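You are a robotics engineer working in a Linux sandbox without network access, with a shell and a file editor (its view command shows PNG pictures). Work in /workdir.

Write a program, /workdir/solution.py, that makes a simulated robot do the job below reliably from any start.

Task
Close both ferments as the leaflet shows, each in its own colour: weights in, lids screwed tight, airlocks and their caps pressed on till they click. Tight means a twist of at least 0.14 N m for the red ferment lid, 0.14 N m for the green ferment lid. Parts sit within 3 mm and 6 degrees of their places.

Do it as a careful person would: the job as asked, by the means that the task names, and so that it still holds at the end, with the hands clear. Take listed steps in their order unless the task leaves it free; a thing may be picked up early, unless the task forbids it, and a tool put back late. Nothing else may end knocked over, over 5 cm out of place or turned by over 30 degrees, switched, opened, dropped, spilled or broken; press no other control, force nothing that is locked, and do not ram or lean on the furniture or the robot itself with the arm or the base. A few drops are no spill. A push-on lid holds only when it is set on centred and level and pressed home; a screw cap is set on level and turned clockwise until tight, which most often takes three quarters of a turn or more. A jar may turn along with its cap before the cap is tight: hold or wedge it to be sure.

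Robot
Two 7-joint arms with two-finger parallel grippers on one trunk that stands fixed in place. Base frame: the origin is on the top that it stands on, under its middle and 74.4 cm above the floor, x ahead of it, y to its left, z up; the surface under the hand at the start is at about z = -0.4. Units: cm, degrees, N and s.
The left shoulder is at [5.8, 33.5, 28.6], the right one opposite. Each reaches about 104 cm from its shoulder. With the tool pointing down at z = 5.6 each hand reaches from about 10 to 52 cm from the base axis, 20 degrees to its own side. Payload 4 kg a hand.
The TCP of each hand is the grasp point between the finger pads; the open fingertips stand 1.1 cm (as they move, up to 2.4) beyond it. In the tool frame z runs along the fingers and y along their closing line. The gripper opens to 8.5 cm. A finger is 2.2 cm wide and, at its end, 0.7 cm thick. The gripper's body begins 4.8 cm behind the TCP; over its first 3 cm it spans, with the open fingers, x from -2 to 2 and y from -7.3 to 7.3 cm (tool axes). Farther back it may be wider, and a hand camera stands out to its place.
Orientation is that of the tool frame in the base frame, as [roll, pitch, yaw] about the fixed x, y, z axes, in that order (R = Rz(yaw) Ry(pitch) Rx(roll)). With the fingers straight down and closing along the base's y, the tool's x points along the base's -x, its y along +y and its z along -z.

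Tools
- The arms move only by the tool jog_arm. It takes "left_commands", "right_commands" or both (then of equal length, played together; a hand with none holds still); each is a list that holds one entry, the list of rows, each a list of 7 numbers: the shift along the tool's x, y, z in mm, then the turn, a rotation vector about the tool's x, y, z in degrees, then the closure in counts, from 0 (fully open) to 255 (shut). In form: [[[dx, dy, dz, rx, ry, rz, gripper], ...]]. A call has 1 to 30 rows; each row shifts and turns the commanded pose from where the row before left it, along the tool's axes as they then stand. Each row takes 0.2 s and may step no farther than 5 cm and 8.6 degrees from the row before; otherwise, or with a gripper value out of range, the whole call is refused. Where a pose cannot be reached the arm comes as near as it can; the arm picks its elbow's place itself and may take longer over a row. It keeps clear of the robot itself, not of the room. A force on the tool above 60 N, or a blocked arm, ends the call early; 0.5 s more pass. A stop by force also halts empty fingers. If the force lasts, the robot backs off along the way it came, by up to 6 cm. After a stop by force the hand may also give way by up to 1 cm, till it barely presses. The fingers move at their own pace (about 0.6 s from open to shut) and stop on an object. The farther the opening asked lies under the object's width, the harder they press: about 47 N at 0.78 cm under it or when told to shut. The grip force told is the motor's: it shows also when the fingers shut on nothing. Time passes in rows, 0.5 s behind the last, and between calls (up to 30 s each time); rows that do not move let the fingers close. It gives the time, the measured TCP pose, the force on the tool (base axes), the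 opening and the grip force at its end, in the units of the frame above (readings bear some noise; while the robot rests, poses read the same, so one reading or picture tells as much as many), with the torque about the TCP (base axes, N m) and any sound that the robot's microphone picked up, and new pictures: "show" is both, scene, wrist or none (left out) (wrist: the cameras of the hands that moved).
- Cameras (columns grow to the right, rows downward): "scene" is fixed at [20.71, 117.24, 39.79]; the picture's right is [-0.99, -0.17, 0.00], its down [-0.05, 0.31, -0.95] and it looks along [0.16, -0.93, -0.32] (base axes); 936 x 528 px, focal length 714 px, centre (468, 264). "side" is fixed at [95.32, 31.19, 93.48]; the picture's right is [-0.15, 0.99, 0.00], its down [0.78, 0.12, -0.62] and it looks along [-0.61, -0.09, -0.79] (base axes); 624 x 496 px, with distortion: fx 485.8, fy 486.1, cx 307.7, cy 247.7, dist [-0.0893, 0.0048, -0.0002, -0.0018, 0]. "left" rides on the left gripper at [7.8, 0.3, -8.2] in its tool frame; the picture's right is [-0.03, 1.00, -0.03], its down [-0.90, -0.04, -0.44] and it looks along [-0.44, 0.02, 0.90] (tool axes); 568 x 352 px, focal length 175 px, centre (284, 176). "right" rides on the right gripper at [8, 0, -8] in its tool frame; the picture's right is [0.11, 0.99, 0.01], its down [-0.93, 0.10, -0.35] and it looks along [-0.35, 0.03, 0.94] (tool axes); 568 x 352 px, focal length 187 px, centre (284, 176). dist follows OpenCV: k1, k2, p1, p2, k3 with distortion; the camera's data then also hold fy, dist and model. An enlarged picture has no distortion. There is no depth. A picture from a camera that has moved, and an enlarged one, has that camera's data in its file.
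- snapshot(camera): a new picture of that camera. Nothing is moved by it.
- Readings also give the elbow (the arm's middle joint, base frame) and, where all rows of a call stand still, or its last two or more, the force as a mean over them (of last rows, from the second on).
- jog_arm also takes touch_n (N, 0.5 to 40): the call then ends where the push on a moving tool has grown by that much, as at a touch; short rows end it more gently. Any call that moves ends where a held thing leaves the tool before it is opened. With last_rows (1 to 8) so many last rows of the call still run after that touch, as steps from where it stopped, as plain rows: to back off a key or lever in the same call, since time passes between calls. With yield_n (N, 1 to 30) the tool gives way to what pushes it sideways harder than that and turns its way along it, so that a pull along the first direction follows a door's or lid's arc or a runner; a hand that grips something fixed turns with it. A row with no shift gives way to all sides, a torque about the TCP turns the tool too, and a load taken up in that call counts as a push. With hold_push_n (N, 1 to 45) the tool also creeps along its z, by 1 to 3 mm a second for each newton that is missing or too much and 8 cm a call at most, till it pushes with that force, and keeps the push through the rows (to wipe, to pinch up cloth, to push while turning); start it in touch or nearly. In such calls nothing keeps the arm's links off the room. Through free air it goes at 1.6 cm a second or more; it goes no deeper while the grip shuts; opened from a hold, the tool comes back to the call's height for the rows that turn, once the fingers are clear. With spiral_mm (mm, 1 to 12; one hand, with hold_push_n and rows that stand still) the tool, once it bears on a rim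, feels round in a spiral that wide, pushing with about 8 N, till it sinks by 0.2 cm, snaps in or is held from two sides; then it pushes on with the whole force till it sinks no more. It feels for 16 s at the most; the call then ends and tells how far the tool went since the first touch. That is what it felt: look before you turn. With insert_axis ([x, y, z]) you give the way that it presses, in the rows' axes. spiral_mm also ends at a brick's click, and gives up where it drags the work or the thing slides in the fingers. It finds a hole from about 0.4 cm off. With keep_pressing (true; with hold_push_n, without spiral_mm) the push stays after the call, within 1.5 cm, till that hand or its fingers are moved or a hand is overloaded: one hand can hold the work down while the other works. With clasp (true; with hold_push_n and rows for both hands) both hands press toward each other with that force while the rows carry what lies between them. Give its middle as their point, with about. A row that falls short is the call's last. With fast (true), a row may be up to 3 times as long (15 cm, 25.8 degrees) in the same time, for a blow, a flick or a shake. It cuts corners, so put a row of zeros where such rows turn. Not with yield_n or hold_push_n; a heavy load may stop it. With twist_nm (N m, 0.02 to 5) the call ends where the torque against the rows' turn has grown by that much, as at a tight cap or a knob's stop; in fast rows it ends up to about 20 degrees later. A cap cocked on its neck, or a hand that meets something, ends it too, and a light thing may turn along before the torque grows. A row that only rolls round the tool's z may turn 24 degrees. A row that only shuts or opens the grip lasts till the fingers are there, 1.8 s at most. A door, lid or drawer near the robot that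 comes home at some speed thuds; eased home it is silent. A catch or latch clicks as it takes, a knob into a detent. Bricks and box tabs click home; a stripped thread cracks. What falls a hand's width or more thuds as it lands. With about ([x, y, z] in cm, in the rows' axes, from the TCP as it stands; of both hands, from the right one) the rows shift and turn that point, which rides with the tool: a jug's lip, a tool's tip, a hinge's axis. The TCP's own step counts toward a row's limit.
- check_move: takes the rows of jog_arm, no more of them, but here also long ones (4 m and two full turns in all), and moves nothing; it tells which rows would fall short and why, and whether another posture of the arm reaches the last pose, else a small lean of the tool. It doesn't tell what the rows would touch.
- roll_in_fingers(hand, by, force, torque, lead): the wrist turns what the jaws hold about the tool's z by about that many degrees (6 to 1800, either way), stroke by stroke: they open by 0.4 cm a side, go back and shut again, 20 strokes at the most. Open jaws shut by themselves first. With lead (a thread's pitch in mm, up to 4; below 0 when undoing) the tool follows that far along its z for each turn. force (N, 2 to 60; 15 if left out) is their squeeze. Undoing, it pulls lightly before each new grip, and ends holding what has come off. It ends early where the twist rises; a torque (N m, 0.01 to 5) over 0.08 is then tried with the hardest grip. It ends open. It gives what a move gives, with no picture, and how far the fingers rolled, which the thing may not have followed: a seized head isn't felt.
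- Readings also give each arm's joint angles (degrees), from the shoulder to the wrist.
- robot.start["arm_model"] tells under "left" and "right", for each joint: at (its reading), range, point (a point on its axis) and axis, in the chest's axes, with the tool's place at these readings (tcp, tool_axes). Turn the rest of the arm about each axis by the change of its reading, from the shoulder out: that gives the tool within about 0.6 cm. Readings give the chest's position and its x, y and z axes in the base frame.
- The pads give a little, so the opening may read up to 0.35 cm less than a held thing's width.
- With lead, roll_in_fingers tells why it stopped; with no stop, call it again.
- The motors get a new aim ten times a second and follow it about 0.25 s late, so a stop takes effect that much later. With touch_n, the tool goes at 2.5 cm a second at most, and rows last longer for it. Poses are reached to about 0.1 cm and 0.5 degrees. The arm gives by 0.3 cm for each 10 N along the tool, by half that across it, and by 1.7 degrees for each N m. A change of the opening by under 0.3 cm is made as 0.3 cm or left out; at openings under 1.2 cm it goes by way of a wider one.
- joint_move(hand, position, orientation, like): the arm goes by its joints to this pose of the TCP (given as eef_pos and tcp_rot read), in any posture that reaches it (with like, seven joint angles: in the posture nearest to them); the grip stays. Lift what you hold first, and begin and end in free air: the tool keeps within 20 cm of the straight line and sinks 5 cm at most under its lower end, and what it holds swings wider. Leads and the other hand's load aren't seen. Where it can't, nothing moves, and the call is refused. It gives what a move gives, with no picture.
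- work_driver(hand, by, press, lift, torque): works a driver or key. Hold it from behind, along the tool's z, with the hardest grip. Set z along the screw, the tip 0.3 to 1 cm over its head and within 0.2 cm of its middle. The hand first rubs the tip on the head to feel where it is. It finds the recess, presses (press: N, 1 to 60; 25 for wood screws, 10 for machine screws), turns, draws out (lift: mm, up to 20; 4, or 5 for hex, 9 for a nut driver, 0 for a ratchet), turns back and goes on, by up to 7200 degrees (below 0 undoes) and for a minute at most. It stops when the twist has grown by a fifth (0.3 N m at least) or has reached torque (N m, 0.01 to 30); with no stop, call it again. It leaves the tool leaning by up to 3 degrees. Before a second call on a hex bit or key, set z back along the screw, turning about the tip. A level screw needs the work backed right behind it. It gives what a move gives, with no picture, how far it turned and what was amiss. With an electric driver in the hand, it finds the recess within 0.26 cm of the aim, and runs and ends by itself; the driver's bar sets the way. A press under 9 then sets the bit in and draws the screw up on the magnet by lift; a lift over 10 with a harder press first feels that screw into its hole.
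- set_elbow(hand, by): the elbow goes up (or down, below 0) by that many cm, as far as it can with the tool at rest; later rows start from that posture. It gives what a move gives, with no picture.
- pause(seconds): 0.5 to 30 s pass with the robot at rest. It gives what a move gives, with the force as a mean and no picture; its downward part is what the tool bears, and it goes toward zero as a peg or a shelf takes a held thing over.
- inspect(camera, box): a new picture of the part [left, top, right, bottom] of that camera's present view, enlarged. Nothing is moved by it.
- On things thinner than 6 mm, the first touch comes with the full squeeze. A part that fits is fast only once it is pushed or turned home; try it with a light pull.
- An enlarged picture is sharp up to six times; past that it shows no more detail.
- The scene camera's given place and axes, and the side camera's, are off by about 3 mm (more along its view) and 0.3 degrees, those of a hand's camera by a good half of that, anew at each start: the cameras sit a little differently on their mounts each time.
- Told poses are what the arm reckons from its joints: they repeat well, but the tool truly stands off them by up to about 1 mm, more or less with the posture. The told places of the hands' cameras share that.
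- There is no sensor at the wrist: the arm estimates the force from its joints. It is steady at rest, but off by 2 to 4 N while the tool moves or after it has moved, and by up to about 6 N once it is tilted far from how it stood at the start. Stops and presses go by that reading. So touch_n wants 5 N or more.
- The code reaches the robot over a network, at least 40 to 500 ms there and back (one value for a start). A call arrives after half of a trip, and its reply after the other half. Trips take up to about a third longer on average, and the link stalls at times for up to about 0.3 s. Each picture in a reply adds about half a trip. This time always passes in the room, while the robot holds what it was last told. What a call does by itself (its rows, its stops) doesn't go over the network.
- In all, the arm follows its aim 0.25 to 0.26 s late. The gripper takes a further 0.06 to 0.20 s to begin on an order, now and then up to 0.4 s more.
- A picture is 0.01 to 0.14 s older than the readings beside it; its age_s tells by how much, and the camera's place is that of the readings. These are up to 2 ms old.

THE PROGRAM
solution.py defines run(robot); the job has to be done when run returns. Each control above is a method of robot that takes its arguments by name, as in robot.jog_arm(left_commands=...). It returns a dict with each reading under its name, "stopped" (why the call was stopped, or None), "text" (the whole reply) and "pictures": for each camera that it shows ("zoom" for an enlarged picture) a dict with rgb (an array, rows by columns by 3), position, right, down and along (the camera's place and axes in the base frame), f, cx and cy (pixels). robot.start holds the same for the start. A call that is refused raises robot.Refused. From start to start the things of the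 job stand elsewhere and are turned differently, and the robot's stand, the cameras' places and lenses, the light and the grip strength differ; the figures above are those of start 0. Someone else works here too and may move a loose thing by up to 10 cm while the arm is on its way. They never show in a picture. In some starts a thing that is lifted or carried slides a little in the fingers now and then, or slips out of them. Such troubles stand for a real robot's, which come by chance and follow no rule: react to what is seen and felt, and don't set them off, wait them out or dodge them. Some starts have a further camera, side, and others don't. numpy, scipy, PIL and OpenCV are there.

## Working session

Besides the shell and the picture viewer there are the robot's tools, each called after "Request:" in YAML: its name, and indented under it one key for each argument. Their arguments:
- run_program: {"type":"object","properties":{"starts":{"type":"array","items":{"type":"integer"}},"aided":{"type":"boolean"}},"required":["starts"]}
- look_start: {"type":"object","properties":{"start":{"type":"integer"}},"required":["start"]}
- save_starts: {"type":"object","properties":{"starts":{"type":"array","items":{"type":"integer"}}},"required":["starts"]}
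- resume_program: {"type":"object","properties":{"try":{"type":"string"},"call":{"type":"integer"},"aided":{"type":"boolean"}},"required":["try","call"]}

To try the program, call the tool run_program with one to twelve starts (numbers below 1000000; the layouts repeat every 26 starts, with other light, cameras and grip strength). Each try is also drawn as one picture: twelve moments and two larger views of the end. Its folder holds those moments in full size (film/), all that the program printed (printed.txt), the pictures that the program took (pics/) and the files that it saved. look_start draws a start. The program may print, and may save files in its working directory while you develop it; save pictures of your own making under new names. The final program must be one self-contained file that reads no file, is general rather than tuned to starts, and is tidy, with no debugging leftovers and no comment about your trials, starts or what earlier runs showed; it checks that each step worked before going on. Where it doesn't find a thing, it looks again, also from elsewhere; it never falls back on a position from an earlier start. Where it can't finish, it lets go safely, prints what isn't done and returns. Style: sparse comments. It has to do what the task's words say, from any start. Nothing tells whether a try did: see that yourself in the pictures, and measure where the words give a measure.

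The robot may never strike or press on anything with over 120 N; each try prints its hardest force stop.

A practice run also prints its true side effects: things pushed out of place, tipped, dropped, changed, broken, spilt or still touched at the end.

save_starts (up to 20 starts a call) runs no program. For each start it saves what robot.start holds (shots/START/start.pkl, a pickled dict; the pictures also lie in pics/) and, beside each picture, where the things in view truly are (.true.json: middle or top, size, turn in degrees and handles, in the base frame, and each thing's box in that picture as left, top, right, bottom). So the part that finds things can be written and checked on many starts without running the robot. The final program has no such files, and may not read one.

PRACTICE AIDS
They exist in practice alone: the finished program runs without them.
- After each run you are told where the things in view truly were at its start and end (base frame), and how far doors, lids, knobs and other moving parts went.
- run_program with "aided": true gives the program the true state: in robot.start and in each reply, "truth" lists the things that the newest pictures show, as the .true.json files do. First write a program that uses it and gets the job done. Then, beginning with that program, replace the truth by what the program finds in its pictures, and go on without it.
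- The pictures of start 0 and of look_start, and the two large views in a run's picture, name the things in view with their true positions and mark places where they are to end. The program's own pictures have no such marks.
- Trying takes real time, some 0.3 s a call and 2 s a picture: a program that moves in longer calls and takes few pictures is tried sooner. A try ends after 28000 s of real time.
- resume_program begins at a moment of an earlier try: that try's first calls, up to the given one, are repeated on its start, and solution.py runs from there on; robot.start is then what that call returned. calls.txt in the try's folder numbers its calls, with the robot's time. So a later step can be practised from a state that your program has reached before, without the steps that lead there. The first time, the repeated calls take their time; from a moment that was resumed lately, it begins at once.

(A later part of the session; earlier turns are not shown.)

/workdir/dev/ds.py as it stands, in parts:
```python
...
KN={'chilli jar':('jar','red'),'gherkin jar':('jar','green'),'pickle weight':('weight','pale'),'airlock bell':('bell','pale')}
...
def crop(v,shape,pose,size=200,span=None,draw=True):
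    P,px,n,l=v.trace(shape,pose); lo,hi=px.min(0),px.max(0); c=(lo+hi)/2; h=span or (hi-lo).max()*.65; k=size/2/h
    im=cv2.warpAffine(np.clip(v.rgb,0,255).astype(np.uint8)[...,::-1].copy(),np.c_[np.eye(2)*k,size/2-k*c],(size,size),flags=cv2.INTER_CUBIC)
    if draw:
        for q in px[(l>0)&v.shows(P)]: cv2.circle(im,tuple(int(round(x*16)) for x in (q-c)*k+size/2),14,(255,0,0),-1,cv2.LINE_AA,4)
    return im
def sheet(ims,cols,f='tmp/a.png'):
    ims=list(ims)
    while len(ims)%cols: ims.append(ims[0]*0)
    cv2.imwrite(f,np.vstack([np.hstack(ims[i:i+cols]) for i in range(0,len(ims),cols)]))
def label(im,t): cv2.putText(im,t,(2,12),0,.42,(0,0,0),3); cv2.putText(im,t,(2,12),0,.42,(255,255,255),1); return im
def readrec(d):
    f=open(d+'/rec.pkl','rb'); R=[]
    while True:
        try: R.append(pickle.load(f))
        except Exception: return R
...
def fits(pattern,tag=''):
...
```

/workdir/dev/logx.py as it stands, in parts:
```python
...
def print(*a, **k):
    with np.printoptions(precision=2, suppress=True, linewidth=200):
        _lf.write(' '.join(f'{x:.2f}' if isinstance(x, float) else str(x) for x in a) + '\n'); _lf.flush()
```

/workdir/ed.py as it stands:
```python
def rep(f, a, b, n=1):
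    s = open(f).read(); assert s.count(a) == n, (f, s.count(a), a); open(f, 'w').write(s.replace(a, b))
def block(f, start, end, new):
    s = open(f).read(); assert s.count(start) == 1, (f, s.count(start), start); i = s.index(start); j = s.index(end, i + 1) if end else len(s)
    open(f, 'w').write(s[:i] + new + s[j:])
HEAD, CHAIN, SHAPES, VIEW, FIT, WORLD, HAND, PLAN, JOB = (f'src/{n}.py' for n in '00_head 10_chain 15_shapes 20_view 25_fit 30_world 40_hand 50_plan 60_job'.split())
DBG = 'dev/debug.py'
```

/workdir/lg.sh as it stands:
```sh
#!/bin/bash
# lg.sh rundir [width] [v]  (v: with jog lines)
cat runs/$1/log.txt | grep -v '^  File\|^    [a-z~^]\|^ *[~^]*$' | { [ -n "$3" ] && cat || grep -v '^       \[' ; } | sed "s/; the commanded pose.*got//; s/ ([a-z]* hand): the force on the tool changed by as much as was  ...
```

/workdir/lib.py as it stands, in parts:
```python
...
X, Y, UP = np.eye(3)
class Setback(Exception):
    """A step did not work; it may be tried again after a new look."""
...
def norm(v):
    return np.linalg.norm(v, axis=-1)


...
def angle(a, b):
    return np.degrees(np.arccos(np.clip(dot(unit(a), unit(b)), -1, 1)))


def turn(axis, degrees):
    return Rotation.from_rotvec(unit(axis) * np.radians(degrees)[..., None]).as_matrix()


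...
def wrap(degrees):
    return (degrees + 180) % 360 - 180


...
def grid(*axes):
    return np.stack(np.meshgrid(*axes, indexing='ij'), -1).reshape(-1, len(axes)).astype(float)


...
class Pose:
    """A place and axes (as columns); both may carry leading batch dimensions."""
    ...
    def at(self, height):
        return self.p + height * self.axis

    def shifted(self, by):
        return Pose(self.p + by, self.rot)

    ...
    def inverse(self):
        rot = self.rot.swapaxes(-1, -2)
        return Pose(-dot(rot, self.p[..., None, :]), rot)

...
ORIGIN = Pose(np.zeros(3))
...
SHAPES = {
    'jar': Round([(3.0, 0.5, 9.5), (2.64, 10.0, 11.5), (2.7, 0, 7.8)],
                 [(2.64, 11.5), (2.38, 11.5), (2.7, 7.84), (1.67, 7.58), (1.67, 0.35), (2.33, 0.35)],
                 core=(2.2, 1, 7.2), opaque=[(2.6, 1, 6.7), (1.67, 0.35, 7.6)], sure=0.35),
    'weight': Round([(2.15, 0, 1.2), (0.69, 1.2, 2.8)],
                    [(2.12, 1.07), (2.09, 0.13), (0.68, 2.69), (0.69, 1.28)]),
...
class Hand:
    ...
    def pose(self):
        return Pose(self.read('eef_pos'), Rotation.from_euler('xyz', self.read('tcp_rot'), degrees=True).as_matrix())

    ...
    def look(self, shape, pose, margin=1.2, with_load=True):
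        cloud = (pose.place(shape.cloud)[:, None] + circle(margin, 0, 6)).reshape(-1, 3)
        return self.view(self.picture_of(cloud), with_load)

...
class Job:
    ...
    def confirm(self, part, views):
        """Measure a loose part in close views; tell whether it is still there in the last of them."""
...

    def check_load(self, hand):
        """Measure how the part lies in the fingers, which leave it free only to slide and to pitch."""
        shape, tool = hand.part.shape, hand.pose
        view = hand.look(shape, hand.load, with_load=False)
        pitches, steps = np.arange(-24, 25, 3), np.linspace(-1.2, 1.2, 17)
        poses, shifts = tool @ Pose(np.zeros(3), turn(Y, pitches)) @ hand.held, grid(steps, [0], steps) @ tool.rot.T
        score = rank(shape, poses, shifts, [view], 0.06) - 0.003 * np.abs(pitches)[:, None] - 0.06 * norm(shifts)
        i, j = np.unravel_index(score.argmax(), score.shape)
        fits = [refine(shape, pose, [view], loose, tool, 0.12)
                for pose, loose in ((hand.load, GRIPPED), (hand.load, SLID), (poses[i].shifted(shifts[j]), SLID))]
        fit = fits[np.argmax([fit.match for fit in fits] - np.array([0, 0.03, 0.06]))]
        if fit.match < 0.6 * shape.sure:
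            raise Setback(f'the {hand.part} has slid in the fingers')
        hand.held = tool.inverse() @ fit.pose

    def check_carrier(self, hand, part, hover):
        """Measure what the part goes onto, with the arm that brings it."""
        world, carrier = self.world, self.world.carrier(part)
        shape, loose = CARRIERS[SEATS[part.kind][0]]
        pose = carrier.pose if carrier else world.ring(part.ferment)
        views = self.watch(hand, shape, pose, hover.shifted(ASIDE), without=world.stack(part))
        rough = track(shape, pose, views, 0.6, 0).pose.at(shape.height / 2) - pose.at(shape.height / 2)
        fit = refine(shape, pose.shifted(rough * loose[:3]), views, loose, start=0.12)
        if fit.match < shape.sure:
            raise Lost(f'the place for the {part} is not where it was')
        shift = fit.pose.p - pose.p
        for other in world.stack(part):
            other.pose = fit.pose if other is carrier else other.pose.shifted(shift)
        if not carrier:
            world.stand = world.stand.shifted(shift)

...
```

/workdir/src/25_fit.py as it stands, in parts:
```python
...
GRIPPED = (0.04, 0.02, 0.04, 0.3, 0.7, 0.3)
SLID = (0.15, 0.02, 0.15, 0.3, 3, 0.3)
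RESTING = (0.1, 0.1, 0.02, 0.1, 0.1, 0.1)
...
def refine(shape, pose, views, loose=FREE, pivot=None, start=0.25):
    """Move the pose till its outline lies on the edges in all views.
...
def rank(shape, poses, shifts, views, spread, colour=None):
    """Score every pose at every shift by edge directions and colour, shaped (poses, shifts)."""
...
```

Request:
run_program:
  starts: [1,16,17]
  aided: true

```text
start 1: the program ran to its end; ended at 1093 s after 720 calls; force stops 0; side effects: none; picture: runs/018_start1/film.png
truly, at the start (base frame, cm): ferment stand middle [23.5, -12.5, 0.9], turned -52.0 degrees; chilli jar middle [22.1, 26.4, 6.2], turned -110.0 degrees; pickle weight middle [18.3, 15.3, 1.5], turned -21.0 degrees; airlock bell middle [21.1, 41.5, 2.4], turned 153.0 degrees; gherkin jar middle [38.2, -52.2, 6.2], turned -91.0 degrees; pickle weight middle [29.1, -53.3, 1.9], turned -85.0 degrees; airlock bell middle [38.3, -33.2, 2.4], turned 21.0 degrees; red ferment lid middle [12.8, 24.1, 1.2], turned -98.0 degrees; red airlock middle [33.2, 31.5, 0.9], turned -2.0 degrees; red airlock cap middle [17.4, 42.0, 0.9], turned 32.0 degrees; green ferment lid middle [28.3, -44.3, 1.5], turned -85.0 degrees; green airlock middle [41.1, -42.0, 2.1], turned -33.0 degrees; green airlock cap middle [31.5, -33.7, 1.1], turned -122.0 degrees; ferment leaflet middle [47.4, 37.1, 12.5], turned -83.0 degrees; butter muslin middle [57.3, 1.3, 2.5], its own corners [[44.8, 5.8, 3.2], [52.0, -5.5, -0.3], [56.4, -10.2, 1.3], [57.4, 1.9, 6.0]], 28% lying open; enamel tray middle [54.9, -1.6, 0.5], turned -99.0 degrees
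truly, at the end (base frame, cm): ferment stand middle [23.7, -12.5, 0.9], turned -53.0 degrees; chilli jar middle [20.7, -7.9, 6.5], turned 163.0 degrees; pickle weight middle [20.6, -8.1, 10.0], turned -128.0 degrees; airlock bell middle [20.5, -8.0, 16.9], turned 102.0 degrees; gherkin jar middle [27.2, -16.7, 6.5], turned 145.0 degrees; pickle weight middle [27.0, -16.6, 10.0], turned 119.0 degrees; airlock bell middle [27.1, -16.5, 16.9], turned 75.0 degrees; red ferment lid middle [20.7, -8.0, 12.0], turned 7.0 degrees; red airlock middle [20.7, -8.0, 16.0], turned -155.0 degrees; red airlock cap middle [20.7, -8.0, 20.1], turned -113.0 degrees; green ferment lid middle [27.2, -16.7, 12.0], turned -18.0 degrees; green airlock middle [27.2, -16.7, 16.0], turned -20.0 degrees; green airlock cap middle [27.2, -16.7, 20.1], turned -115.0 degrees; little jam jar middle [12.7, -90.7, 2.7], turned -74.0 degrees; address label middle [36.2, -92.3, 6.8], turned -82.0 degrees; fruit leather box middle [25.2, -90.9, 1.0], turned -61.0 degrees

start 16: the program ran to its end; ended at 862 s after 587 calls; force stops 0; side effects: none; picture: runs/018_start16/film.png
truly, at the start (base frame, cm): ferment stand middle [26.6, -11.5, 1.0], turned -62.0 degrees; chilli jar middle [30.0, 19.6, 6.3], turned 63.0 degrees; pickle weight middle [20.8, 17.7, 1.9], turned 5.0 degrees; airlock bell middle [29.3, 35.3, 2.4], turned -46.0 degrees; gherkin jar middle [40.7, -50.2, 6.3], turned -94.0 degrees; pickle weight middle [31.5, -50.8, 1.9], turned -88.0 degrees; airlock bell middle [41.9, -33.6, 2.4], turned 27.0 degrees; red ferment lid middle [18.9, 26.4, 1.5], turned 168.0 degrees; red airlock middle [32.9, 36.0, 2.1], turned -82.0 degrees; red airlock cap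 middle [21.3, 37.4, 1.2], turned -76.0 degrees; green ferment lid middle [31.3, -41.8, 1.5], turned -88.0 degrees; green airlock middle [40.5, -41.5, 4.8], turned -88.0 degrees; green airlock cap middle [32.2, -31.5, 1.2], turned 119.0 degrees; enamel tray middle [53.4, -7.3, 0.6], turned -62.0 degrees; butter muslin middle [53.6, -3.5, 2.5], its own corners [[41.0, -7.7, 3.4], [53.6, -12.1, -0.2], [59.8, -13.2, 1.4], [53.1, -3.0, 5.9]], 28% lying open; blue t-shirt middle [65.6, -41.0, 2.6], its own corners (two of the hem, then the upper outer ends) [[74.2, -39.1, -0.5], [67.1, -41.5, -0.6], [59.8, -31.9, -0.6], [72.2, -48.0, -0.6]], the middle of its top edge [56.6, -39.7, -0.4], 21% lying open
truly, at the end (base frame, cm): ferment stand middle [26.6, -11.5, 1.0], turned -62.0 degrees; chilli jar middle [24.4, -6.4, 6.6], turned 64.0 degrees; pickle weight middle [24.3, -6.5, 10.0], turned -10.0 degrees; airlock bell middle [24.4, -6.4, 17.0], turned -110.0 degrees; gherkin jar middle [29.4, -16.2, 6.6], turned -31.0 degrees; pickle weight middle [29.3, -16.3, 10.0], turned -44.0 degrees; airlock bell middle [29.3, -16.1, 17.0], turned 70.0 degrees; red ferment lid middle [24.4, -6.4, 12.1], turned 78.0 degrees; red airlock middle [24.4, -6.4, 16.1], turned 15.0 degrees; red airlock cap middle [24.4, -6.4, 20.1], turned -138.0 degrees; green ferment lid middle [29.4, -16.2, 12.1], turned -126.0 degrees; green airlock middle [29.4, -16.2, 16.1], turned -30.0 degrees; green airlock cap middle [29.4, -16.2, 20.1], turned 162.0 degrees; fruit leather box middle [21.6, -91.8, 3.8], turned 20.0 degrees; little jam jar middle [14.0, -91.3, 2.7], turned -75.0 degrees; address label middle [37.4, -93.7, 6.8], turned -83.0 degrees

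start 17: the program ran to its end; ended at 1031 s after 618 calls; force stops 0; side effects: none; picture: runs/018_start17/film.png
truly, at the start (base frame, cm): ferment stand middle [21.6, 1.8, 1.5], turned -63.0 degrees; chilli jar middle [43.1, 20.7, 2.8], turned 83.0 degrees; pickle weight middle [25.7, 23.9, 2.5], turned -115.0 degrees; airlock bell middle [27.4, 41.7, 3.0], turned 63.0 degrees; gherkin jar middle [24.6, -46.0, 6.8], turned -104.0 degrees; pickle weight middle [15.4, -45.1, 2.5], turned -98.0 degrees; airlock bell middle [29.1, -22.5, 0.9], turned 174.0 degrees; red ferment lid middle [27.3, 47.1, 1.8], turned -154.0 degrees; red airlock middle [20.9, 32.1, 2.7], turned -97.0 degrees; red airlock cap middle [39.9, 40.3, 1.4], turned 70.0 degrees; green ferment lid middle [16.6, -36.2, 2.1], turned -98.0 degrees; green airlock middle [24.2, -27.4, 2.7], turned -111.0 degrees; green airlock cap middle [16.6, -26.3, 1.7], turned -126.0 degrees; ferment leaflet middle [59.4, 32.2, 13.1], turned -88.0 degrees; butter muslin middle [55.3, -1.4, 3.0], its own corners [[42.6, 2.4, 3.7], [50.3, -8.6, 0.3], [55.1, -13.0, 1.8], [55.2, -0.8, 6.4]], 28% lying open; chilli board middle [28.4, 33.0, 1.1], turned -102.0 degrees
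truly, at the end (base frame, cm): ferment stand middle [21.5, 1.8, 1.5], turned -63.0 degrees; chilli jar middle [19.2, 7.0, 7.1], turned -76.0 degrees; pickle weight middle [19.1, 7.1, 10.6], turned -113.0 degrees; airlock bell middle [19.1, 6.9, 17.5], turned 22.0 degrees; gherkin jar middle [24.3, -3.0, 7.1], turned -18.0 degrees; pickle weight middle [24.0, -3.0, 10.6], turned -26.0 degrees; airlock bell middle [24.2, -3.2, 17.5], turned 15.0 degrees; red ferment lid middle [19.2, 7.0, 12.6], turned -62.0 degrees; red airlock middle [19.2, 7.0, 16.6], turned 9.0 degrees; red airlock cap middle [19.2, 7.0, 20.6], turned -80.0 degrees; green ferment lid middle [24.3, -3.0, 12.6], turned 179.0 degrees; green airlock middle [24.3, -3.0, 16.6], turned -19.0 degrees; green airlock cap middle [24.3, -3.0, 20.6], turned -140.0 degrees; address label middle [10.1, -86.3, 7.4], turned -98.0 degrees; label feeder middle [12.7, -86.6, 3.6], turned -98.0 degrees; fruit leather box middle [-1.4, -78.6, 2.1], turned -94.0 degrees
```

```bash
cd /workdir; cp -r src src_v2; cat > sm.sh <<'EOF'
#!/bin/bash
# short view of runs
for d in runs/$1; do echo "#### $d"; ./lg.sh ${d#runs/} ${2:-190} | grep -v '^calib\|^ taken\|^ confirm.*True\|^ load \[[0-9 s]*\] m\|^ carrier \[[0-9 s]*\] m\|^ seated.*True\|^ DONE\|^ pick\|r ==\|^ wound\|^ end open'; grep -h 'out of reach\|heard: [^s]\|blocked\|above 60' $d/log.txt | cut -c8-300 | head -5; done
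EOF
chmod +x sm.sh; ./sm.sh '018*'
```

```text
#### runs/018_start1
[85 86s] survey table -0.77 stand [ 23.41 -12.57 -0.77] 2
 green weight at [ 29.21 -53.26 0.66] tilt 176.2 err [ 0.11 0.04 -1.24] true tilt 0
 red cap at [17.43 41.94 0.57] tilt 16.3 err [ 0.03 -0.06 -0.33] true tilt 32
 HUNT [206 303s] green weight at [ 29.16 -53.29 1.75] tilt 2.9 err [ 0.06 0.01 -0.15] true tilt 0 m 0.76 0.09 0.08 0.09 0.20 0.09
 PROBE 0.30 [27.7, -16.5, 10.1] [27.5, -16.7, 6.6] 2 [ 0.3 -0.3 -0.6]
 PROBE 0.55 [27.9, -16.4, 10.1] [27.6, -16.6, 6.6] 3 [-1.7 -2.4 5.1]
 PROBE 0 [27.4, -16.8, 10.0] [27.3, -16.8, 6.5] 0 [ 0.4 -0.8 -0.7]
 PROBE -0.30 [27.2, -17.0, 10.1] [27.3, -16.8, 6.5] 0 [ 1.5 -0.7 -2. ]
 PROBE -0.55 [27.0, -17.1, 10.1] [27.2, -16.9, 6.6] 1 [1.7 0.7 1.2]
 PROBE 0 [27.5, -16.8, 10.1] [27.3, -16.8, 6.5] 0 [ 2.1 -0.8 0. ]
 tight [333 481s] [0.15 0.17] turned 451.00
 tight [356 514s] [0.33 0.17] turned 450.00
 tight [419 619s] [0.14 0.07] turned 475.00
 tight [443 652s] [0.16 0.05] turned 475.00
 tight [476 708s] [0.2 0.03] turned 475.00
 carrier [492 743s] EXC m 0.58 0.63 moved [0. 0. 0.] at [20.69 -7.93 11.87] tilt 0.0 err [-0.01 -0.03 -0.13] true tilt 0
Setback: the red airlock slipped out.
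 HUNT [502 759s] red airlock at [29.17 25.2 2.13] tilt 90.4 err [ 0.07 -0. 0.03] true tilt 91 m 0.58 0.63 0.48 0.39 0.29 0.26
Both ferments are closed.
[720 1093s] END 1708.03
[492 743s] l 16  [28.85 12.36 18.14] F [ 0.1 -1.4  1.8] Mz -0.19 w 2.37 0.10 j7 -86 ['heard: thud', 'stopped in row 10 (left hand): the held thing left the tool; the commanded pose is now the measured one']
#### runs/018_start16
[83 79s] survey table -0.72 stand [ 26.5 -11.5 -0.72] 2
 green weight at [ 31.61 -50.75 0.44] tilt 179.6 err [ 0.11 0.05 -1.46] true tilt 0
 HUNT [156 211s] red weight at [20.78 17.83 1.79] tilt 0.8 err [-0.02 0.13 -0.11] true tilt 0 m 0.75 0.20 0.20 0.23 0.11 0.08
Setback: no way to take the green weight.
 HUNT [199 270s] green weight at [ 31.54 -50.86 1.74] tilt 3.0 err [ 0.04 -0.06 -0.16] true tilt 0 m 0.73 0.21 0.18 0.14 0.11 0.14
 tight [315 436s] [0.23 0.04] turned 450.00
 tight [378 540s] [0.38 0.05] turned 450.00
Both ferments are closed.
[587 862s] END 1394.31
#### runs/018_start17
[85 98s] survey table 0.06 stand [21.44 1.74 0.06] 2
 ends [94 149s] at [43.08 20.64 2.94] tilt 86.8 err [-0.02 -0.06 0.14] true tilt 90 [0.54, 0.36]
 tight [314 494s] [0.32 0.27] turned 450.00
 tight [397 642s] [0.33 0.04] turned 451.00
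 ends [500 820s] at [ 29.09 -22.48 0.94] tilt 89.4 err [-0.01 0.02 0.04] true tilt 89 [0.85, 0.73]
Both ferments are closed.
[618 1031s] END 1621.73
```

View /workdir/runs/018_start1/film.png

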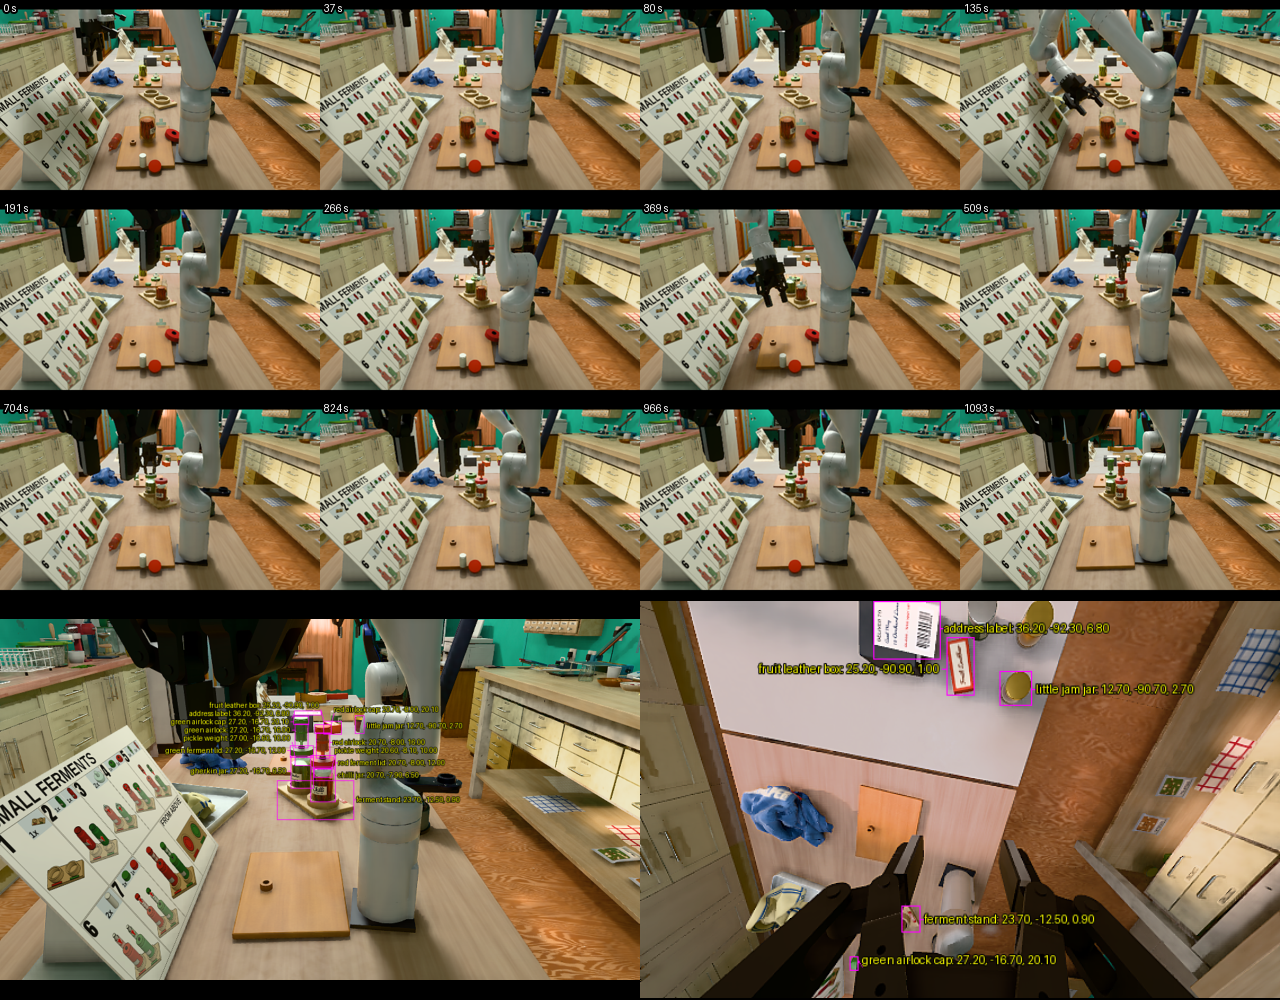

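```bash
cd /workdir; cat > dev/tq.py <<'EOF'
import sys; sys.path.insert(0,'dev')
from ds import *
import glob
for d in sum((sorted(glob.glob('runs/'+a)) for a in sys.argv[1:]),[]):
    R=readrec(d); Y={}; out=[]; print(d)
    for i,(n,k,x) in enumerate(R):
        old=dict(Y); Y.update({t['name']:t.get('yaw',0) for t in x.get('truth',[])})
        side='left' if 'left_commands' in k else 'right'; rows=k.get(side+'_commands')
        if rows and len(rows[0])>1 and not np.any(np.array(rows[0])[:,:5]) and rows[0][0][5] in(3,-3,1.5):
            col=('red ferment lid','chilli jar') if abs(wrap(Y.get('chilli jar',0)-old.get('chilli jar',0)))>0 else ('green ferment lid','gherkin jar')
            dy=[int(wrap(old.get(c,0)-Y.get(c,0))) for c in col]
            out.append(f"{x[side+'_moment'][2]:.2f}"+(f"(F{x[side+'_contact_force'][2]:.0f} {dy[0]}/{dy[1]})" if 'hold_push_n' in k else '')); last=i; j=np.round(x[side+'_joint angles'])
        elif out and 'F' in out[-1]: print('  ',last,side[0],*out,j); out=[]
EOF
./py dev/tq.py '018*'; ./lg.sh 018_start1 200 v | sed -n '/^\[35[0-9].*green lid/,/tight \[419/p'
```

```text
runs/018_start1
   331 l -0.04 -0.04 0.04 0.27(F36 3/3) -0.09(F1 1/2) 0.24(F38 2/1) 0.14(F34 1/1) [ 86.  28.  22. 103. -13.  52. 146.]
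   354 l -0.08 -0.07 -0.04 0.39(F36 2/3) -0.05(F2 0/0) 0.34(F35 1/1) 0.37(F33 1/1) [ 99.  32.  42. 102. -26.  56. 141.]
   417 r 0.05 0.21 0.20 0.15(F34 12/1) 0.19(F38 12/0) 0.28(F38 10/5) 0.55(F32 2/2) [  -5.   16.  -50.  130.   18.   42. -149.]
   441 r 0.12 0.22 0.15 0.28(F34 7/7) 0.33(F25 5/5) 0.17(F45 3/3) 0.53(F35 1/1) [  -7.   17.  -54.  130.   22.   42. -140.]
   474 r 0.14 0.01 0.17 0.49(F34 6/5) 0.06(F4 2/2) 0.32(F34 1/1) 0.37(F33 2/2) [  -4.   16.  -49.  130.   19.   42. -134.]
runs/018_start16
   314 l 0.00 0.08 0.00 0.21(F36 8/1) 0.37(F36 4/5) 0.47(F35 1/1) -0.01(F2 0/0) [ 83.  29.  26. 103. -15.  52. 145.]
   376 r 0.04 -0.06 -0.01 0.35(F34 3/3) 0.36(F35 3/3) 0.38(F36 4/4) 0.37(F37 1/1) [  -9.   21.  -56.  126.   25.   45. -153.]
runs/018_start17
   312 l -0.06 0.01 -0.10 0.22(F34 8/7) 0.28(F34 2/3) 0.29(F36 2/2) 0.27(F32 1/1) [103.  15.  48. 128. -16.  44. 146.]
   396 r 0.02 0.00 0.00 0.38(F36 1/1) 0.44(F34 1/2) 0.31(F32 2/1) 0.22(F33 1/1) [  30.   22.  -37.  116.   19.   46. -148.]
[356 514s] 827r == green lid
 confirm [365 536s] True [0.87, 0.57] m 0.87 0.84 0.86 at [ 28.4 -44.23 1.52] tilt 0.0 err [0.1 0.07 0.02] true tilt 0 
 pick [366 538s] right cost 1.36 lean 0.00 tooltilt 0.00 open 8.30 [-34. 15. -9. 138. 4. 28. 22.]
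 [369 541s] r 5 t8 [ 28.46 -44.27 2.66] F [ 0.6 -1.5 1.4] Mz 0.35 w 8.51 0.00 j7 18 
 [370 543s] r 1 [ 28.45 -44.27 2.67] F [ 0.2 -1.5 1.3] Mz 0.36 w 6.07 49.70 j7 18 
 taken m 0.86
 carrier [376 553s] m 0.52 0.53 moved [-0.01 -0.13 -0.01] at [ 27.34 -16.88 6.5 ] tilt 0.0 err [0.04 0.02 0. ] true tilt 0
 load [378 556s] m 0.21 0.26 0.42 moved [-0.33 0. -0.26] 3.07 at [ 27.05 -17.14 16.03] tilt 3.1 err [-0.35 -0.14 -0.87] true tilt 0
 [382 561s] r 13 t8 [ 27.72 -16.61 13.17] F [ 1.1 -1.9 2.8] Mz 0.29 w 5.91 42.80 j7 4 ["stopped in row 13 TOUCH"] short 0.33
 [383 563s] r 3 t8 [ 27.72 -16.57 13.15] F [-0.1 -1. 0.4] Mz 0.24 w 5.91 42.10 j7 4 ["stopped in row 3 TOUCH"] short 0.30
 [384 568s] r 22 {'hold_push_n': 13} [ 26.96 -17.14 12.39] F [-3.1 0. 7.3] Mz 0.24 w 5.91 42.30 j7 -145 short -0.46
 [385 569s] r 1 [ 26.97 -17.17 12.38] F [-0.3 -2.4 0.2] Mz 0.04 w 7.31 0.00 j7 -145 
 [391 577s] r 1 [ 27.4 -16.84 13.11] F [ 0.9 -1.3 1.1] Mz 0.21 w 6.05 48.90 j7 -48 
 [392 582s] r 19 {'hold_push_n': 13} [ 27.33 -16.77 12.88] F [-1.6 -1.4 11.2] Mz 0.22 w 6.05 48.70 j7 -173 short -0.24
 [393 583s] r 1 [ 27.3 -16.78 12.88] F [-0.1 -1.9 -0.7] Mz 0.29 w 7.43 0.10 j7 -173 
 [399 591s] r 1 [ 27.33 -16.82 13.07] F [ 0.3 -2.2 1.4] Mz 0.29 w 6.07 48.90 j7 -72 
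 [400 595s] r 19 {'hold_push_n': 13} [ 27.39 -16.74 12.87] F [-1.4 -0.2 9.8] Mz 0.03 w 6.07 49.80 j7 -176 short -0.25
 [401 597s] r 1 [ 27.37 -16.76 12.87] F [-1.4 -1.8 -0.9] Mz 0.17 w 7.47 0.10 j7 -176 
 wound 447.00
 [408 606s] r 1 [ 27.28 -16.81 16.12] F [-0.5 -0.4 1.2] Mz 0.21 w 3.96 0.10 j7 -113 
 [412 610s] r 9 t8 [ 27.36 -16.92 14.88] F [ 0.5 -2.8 1.1] Mz 0.02 w 3.96 0.80 j7 -115 ["stopped in row 8 TOUCH"]
 [413 611s] r 4 t8 [ 27.36 -16.89 14.87] F [-0.1 -2.2 0.4] Mz 0.08 w 3.96 0.50 j7 -115 ["stopped in row 3 TOUCH"]
 [414 613s] r 4 {'hold_push_n': 35, 'keep_pressing': True} [ 27.36 -16.83 14.84] F [-1.7 -4.6 34.5] Mz 0.15 w 3.96 10.90 j7 -123 
 [415 615s] r 4 {'hold_push_n': 35, 'keep_pressing': True} [ 27.33 -16.79 14.82] F [-3.3 -4. 37.5] Mz 0.19 w 3.96 10.60 j7 -132 
 [416 616s] r 4 {'hold_push_n': 35, 'keep_pressing': True} [ 27.25 -16.7 14.82] F [-7. -5.1 37.9] Mz 0.28 w 3.96 10.00 j7 -140 
 [417 617s] r 4 {'hold_push_n': 35, 'keep_pressing': True} [ 27.28 -16.84 14.8 ] F [-3.6 -6. 32.1] Mz 0.55 w 3.91 7.20 j7 -149 
 [418 618s] r 3 [ 27.33 -16.88 16.73] F [ 0.3 -2.8 0. ] Mz -0.02 w 4.05 0.00 j7 -145 ['stopped in row 3 (right hand): the held thing left the tool; the commanded pose is now the measured one']
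 tight [419 619s] [0.14 0.07] turned 475.00
```

```bash
cd /workdir; cat > tmp/t.py <<'EOF'
import sys; sys.path.insert(0,'dev')
from ds import *
ims=[]
for r in fits('01[78]*','held'):
    S=SHAPES[r['shape']]; nm=[k for k,v in KN.items() if v[0]==r['shape'] and (v[1]=='pale' or v[1] in r['part'])][0]
    m=r['prior'].at(S.height/2); t=min(r['truth'][nm],key=lambda t:norm(m-t['centre'])); d=(t['centre']-m)@r['tool'].rot
    e=(t['centre']-r['pose'].at(S.height/2))@r['tool'].rot
    if norm(d)>.3 or norm(e)>.25 or abs(angle(r['prior'].axis,UP)-t['tilt'])>2.5:
        P=r['prior'].shifted(t['centre']-m); f=refine(S,P,r['views'],SLID,r['tool'],.12)
        print(r['run'],r['n'],r['shape'],'slid',d,'err',e,'tilt',t['tilt'],round(angle(r['prior'].axis,UP),1),round(angle(r['pose'].axis,UP),1),'m',round(r['match'],2),'at truth',round(f.match,2))
        ims+=[label(crop(r['views'][0],S,q,300),f"{r['run']} {r['n']}") for q in(r['pose'],f.pose)]
sheet(ims,6)
EOF
./py tmp/t.py
```

```text
017_start17 112 jar slid [-3.18  0.08 -0.11] err [-3.18  0.08 -0.11] tilt 167 0.2 0.2 m 0.21 at truth 0.2
017_start17 543 weight slid [0.04 0.01 0.33] err [-0.09  0.01  0.07] tilt 0 0.1 1.4 m 0.82 at truth 0.81
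017_start17 681 weight slid [ 0.08 -0.03  0.41] err [-0.06 -0.04  0.09] tilt 0 0.4 1.4 m 0.83 at truth 0.82
018_start1 378 lid slid [-0.02  0.11 -1.12] err [ 0.36  0.1  -0.87] tilt 0 0.0 3.1 m 0.42 at truth 0.79
018_start1 552 airlock slid [ 0.1   0.05 -0.29] err [ 0.03  0.05 -0.09] tilt 2 0.2 2.3 m 0.5 at truth 0.44
018_start1 670 cap slid [-0.01  0.02 -0.55] err [ 0.01  0.02 -0.16] tilt 2 0.4 3.8 m 0.53 at truth 0.8
018_start16 218 weight slid [-0.09 -0.04  0.53] err [-0.15 -0.03  0.16] tilt 0 0.1 0.2 m 0.84 at truth 0.86
018_start16 550 cap slid [-0.06  0.02  0.31] err [-0.13  0.02  0.13] tilt 1 0.1 0.6 m 0.57 at truth 0.82
```

View /workdir/tmp/a.png

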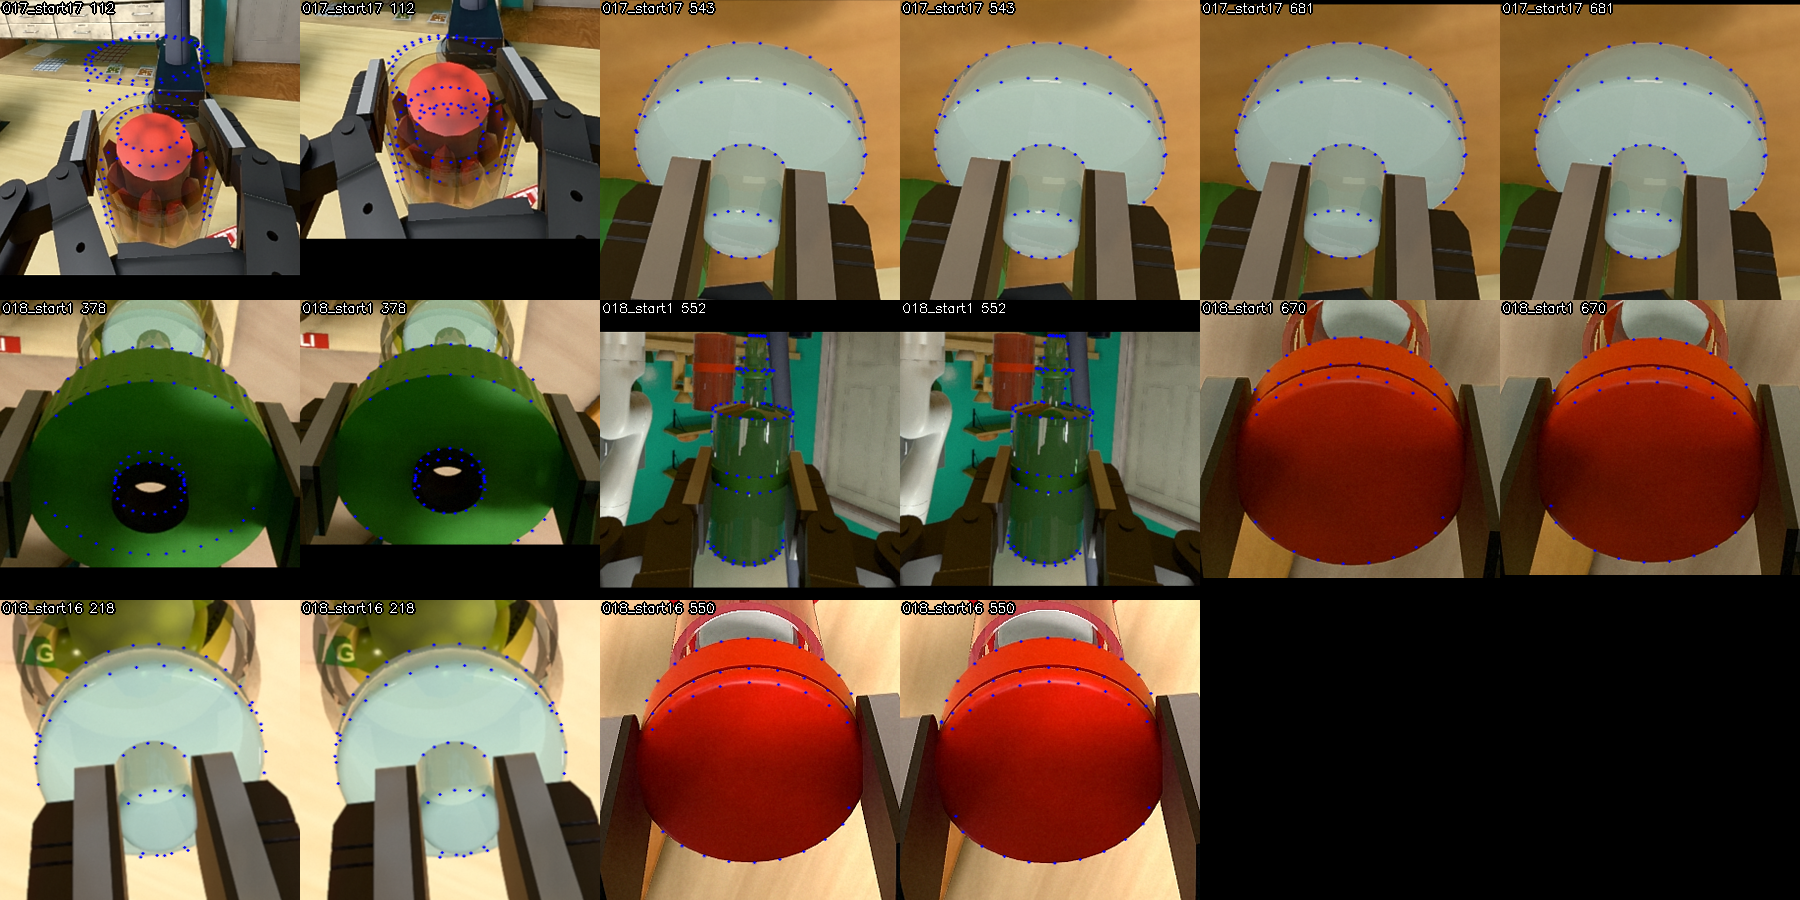

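```bash
cd /workdir; cat > tmp/e.py <<'EOF'
from ed import *
rep(FIT, "AXES = ", '''def fit_held(shape, tool, held, view):
    """The best fit of a part in the fingers, which leave it free only to slide and to pitch."""
    slides = grid(np.linspace(-0.9, 0.9, 19), np.linspace(-21, 21, 15), np.linspace(-1.6, 1.6, 21))
    doubts = np.abs(slides) @ [0.1, 0.004, 0.03]
    poses = tool @ Pose(slides * [1, 0, 1], turn(Y, slides[:, 1])) @ held
    score = rank(shape, poses, np.zeros((1, 3)), [view], 0.06)[:, 0] - doubts
    unmoved = refine(shape, tool @ held, [view], GRIPPED, tool, 0.12)
    results = [(unmoved.match + 0.03, unmoved)]
    straight = np.flatnonzero(norm(slides[:, :2]) < 0.01)
    for i in [*np.argsort(-score)[:6], *straight[np.argsort(-score[straight])[:2]]]:
        fit = refine(shape, poses[i], [view], SLID, tool, 0.08)
        results.append((fit.match - doubts[i], fit))
    return max(results, key=lambda result: result[0])[1]


AXES = ''')
rep(FIT, "SLID = (0.15, 0.02, 0.15, 0.3, 3, 0.3)", "SLID = (0.08, 0.02, 0.12, 0.3, 1.5, 0.3)")
block(JOB, "    def check_load(", "    def check_carrier(", '''    def check_load(self, hand):
        shape = hand.part.shape
        fit = fit_held(shape, hand.pose, hand.held, hand.look(shape, hand.load, with_load=False))
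        if fit.match < 0.85 * shape.sure:
            raise Setback(f'the {hand.part} has slid in the fingers')
        hand.held = hand.pose.inverse() @ fit.pose

''')
EOF
./e; cat > dev/t_held.py <<'EOF'
import sys; sys.path.insert(0,'dev')
from ds import *
import collections
rng=np.random.default_rng(1); st=collections.defaultdict(list); t0=time.time(); n=0
for r in fits(sys.argv[1],'held'):
    S=SHAPES[r['shape']]; nm=[k for k,v in KN.items() if v[0]==r['shape'] and (v[1]=='pale' or v[1] in r['part'])][0]
    if nm not in r['truth']: continue
    m=r['prior'].at(S.height/2); t=min(r['truth'][nm],key=lambda t:norm(m-t['centre'])); T=r['tool']; H=T.inverse()@r['prior']
    for mode in range(int(sys.argv[2])):
        D=[ORIGIN,Pose(rng.uniform(-1,1)*UP),Pose(rng.uniform(-.6,.6,3)*[1,0,1],turn(Y,rng.uniform(-14,14)))][mode]
        f=fit_held(S,T,D@H,r['views'][0]); n+=1; e=(t['centre']-f.pose.at(S.height/2))@T.rot; a=angle(f.pose.axis,UP)-t['tilt']
        if norm(e)>.25 or abs(a)>2.5: print(r['run'],r['n'],r['shape'],mode,'err',e,round(a,1),'m',round(f.match,2))
        else: st[r['shape']].append([*e,a,f.match])
for k,v in st.items(): print(k,len(v),np.mean(v,0),np.std(v,0),np.min(v,0)[-1].round(2))
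print((time.time()-t0)/n)
EOF
./py dev/t_held.py '01[78]*' 3
```

```text
unused: [] long: [] lines 1759
017_start0 280 lid 2 err [-0.25  0.01 -0.51] 8.1 m 0.53
017_start17 112 jar 0 err [-3.14  0.09 -0.1 ] -166.8 m 0.25
017_start17 112 jar 1 err [-3.19  0.08 -0.34] -166.9 m 0.22
017_start17 112 jar 2 err [-3.62  0.1   0.07] -157.0 m 0.23
017_start17 335 weight 0 err [-0.08  0.01  0.01] 2.7 m 0.68
017_start17 335 weight 2 err [-0.02  0.02 -0.09] 3.2 m 0.67
017_start17 355 weight 2 err [-0.07  0.06  0.06] 3.9 m 0.84
017_start17 374 weight 1 err [-0.09 -0.03  0.02] 2.7 m 0.81
017_start17 374 weight 2 err [-0.13 -0.03  0.11] 3.1 m 0.84
017_start17 392 weight 1 err [-0.07 -0.06  0.05] 3.4 m 0.85
017_start17 392 weight 2 err [-0.06 -0.06  0.03] 3.1 m 0.85
017_start17 420 weight 0 err [-0.09 -0.04  0.04] 2.9 m 0.83
017_start17 420 weight 2 err [-0.11 -0.04  0.09] 3.3 m 0.84
017_start17 457 weight 2 err [-0.09  0.06 -0.01] 3.8 m 0.7
017_start17 476 weight 1 err [-0.01 -0.07 -0.02] 2.7 m 0.8
017_start17 476 weight 2 err [-0.08 -0.06  0.09] 2.8 m 0.83
017_start17 514 weight 2 err [-0.05 -0.01  0.08] 2.8 m 0.84
017_start17 543 weight 2 err [-0.05  0.01  0.03] 4.9 m 0.81
017_start17 579 weight 0 err [-0.06 -0.08 -0.01] 3.0 m 0.81
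017_start17 579 weight 1 err [-0.08 -0.08  0.02] 3.2 m 0.82
017_start17 579 weight 2 err [-0.03 -0.08 -0.05] 3.4 m 0.8
017_start17 598 weight 2 err [-0.03 -0.04 -0.06] 3.2 m 0.82
017_start17 626 weight 2 err [-0.14 -0.06  0.06] 4.1 m 0.84
017_start17 643 weight 2 err [-0.13 -0.    0.06] 4.1 m 0.83
017_start17 662 weight 2 err [-0.09 -0.01  0.1 ] 3.4 m 0.83
017_start17 681 weight 2 err [-0.09 -0.03  0.12] 2.7 m 0.83
017_start17 710 weight 1 err [-0.07 -0.03  0.01] 2.7 m 0.81
017_start17 710 weight 2 err [-0.13 -0.03  0.1 ] 3.3 m 0.83
017_start17 728 weight 1 err [-0.01 -0.05 -0.03] 2.7 m 0.79
017_start17 728 weight 2 err [-0.05 -0.05  0.07] 4.9 m 0.81
017_start17 747 weight 1 err [-0.07 -0.02  0.03] 3.5 m 0.82
017_start17 747 weight 2 err [-0.04 -0.02  0.02] 4.4 m 0.82
018_start1 110 jar 2 err [ 0.33 -0.01 -0.68] 13.3 m 0.37
018_start1 223 weight 2 err [ 0.18 -0.   -0.34] 0.5 m 0.77
018_start1 670 cap 2 err [ 0.04  0.02 -0.15] 2.7 m 0.69
018_start16 218 weight 2 err [ 0.07 -0.04 -0.25] 2.3 m 0.78
018_start16 403 airlock 2 err [ 0.38 -0.04 -0.23] 3.8 m 0.66
018_start16 463 bell 2 err [-0.25  0.02  0.19] 4.4 m 0.73
018_start16 496 bell 1 err [ 0.04 -0.02 -0.56] 0.1 m 0.62
018_start16 526 cap 2 err [-0.73  0.02  0.73] 1.9 m 0.64
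018_start16 550 cap 2 err [ 0.23  0.03 -0.32] 3.2 m 0.55
018_start16 576 cap 2 err [ 0.05 -0.02 -0.21] 9.7 m 0.54
018_start17 211 weight 0 err [-0.04  0.05  0.02] 3.0 m 0.84
018_start17 211 weight 1 err [-0.02  0.05 -0.02] 2.9 m 0.83
018_start17 211 weight 2 err [-0.01  0.05 -0.04] 2.8 m 0.82
018_start17 453 airlock 2 err [ 0.2  -0.01 -0.61] 0.1 m 0.7
018_start17 607 cap 2 err [-0.42  0.    0.48] 5.4 m 0.56
jar 35 [-0.06  0.   -0.06  0.25  0.51] [0.08 0.04 0.07 0.48 0.05] 0.43
weight 72 [-0.08 -0.02  0.    0.59  0.79] [0.04 0.04 0.06 0.84 0.04] 0.64
lid 41 [-0.11 -0.    0.02  0.02  0.84] [0.05 0.04 0.05 0.52 0.05] 0.7
airlock 16 [-0.04  0.   -0.04 -0.05  0.68] [0.05 0.03 0.08 0.62 0.14] 0.45
bell 16 [-0.11  0.01 -0.    0.66  0.73] [0.04 0.03 0.09 0.84 0.09] 0.62
cap 19 [-0.08 -0.   -0.    0.06  0.77] [0.05 0.03 0.09 0.72 0.04] 0.72
0.28977180496463933
```

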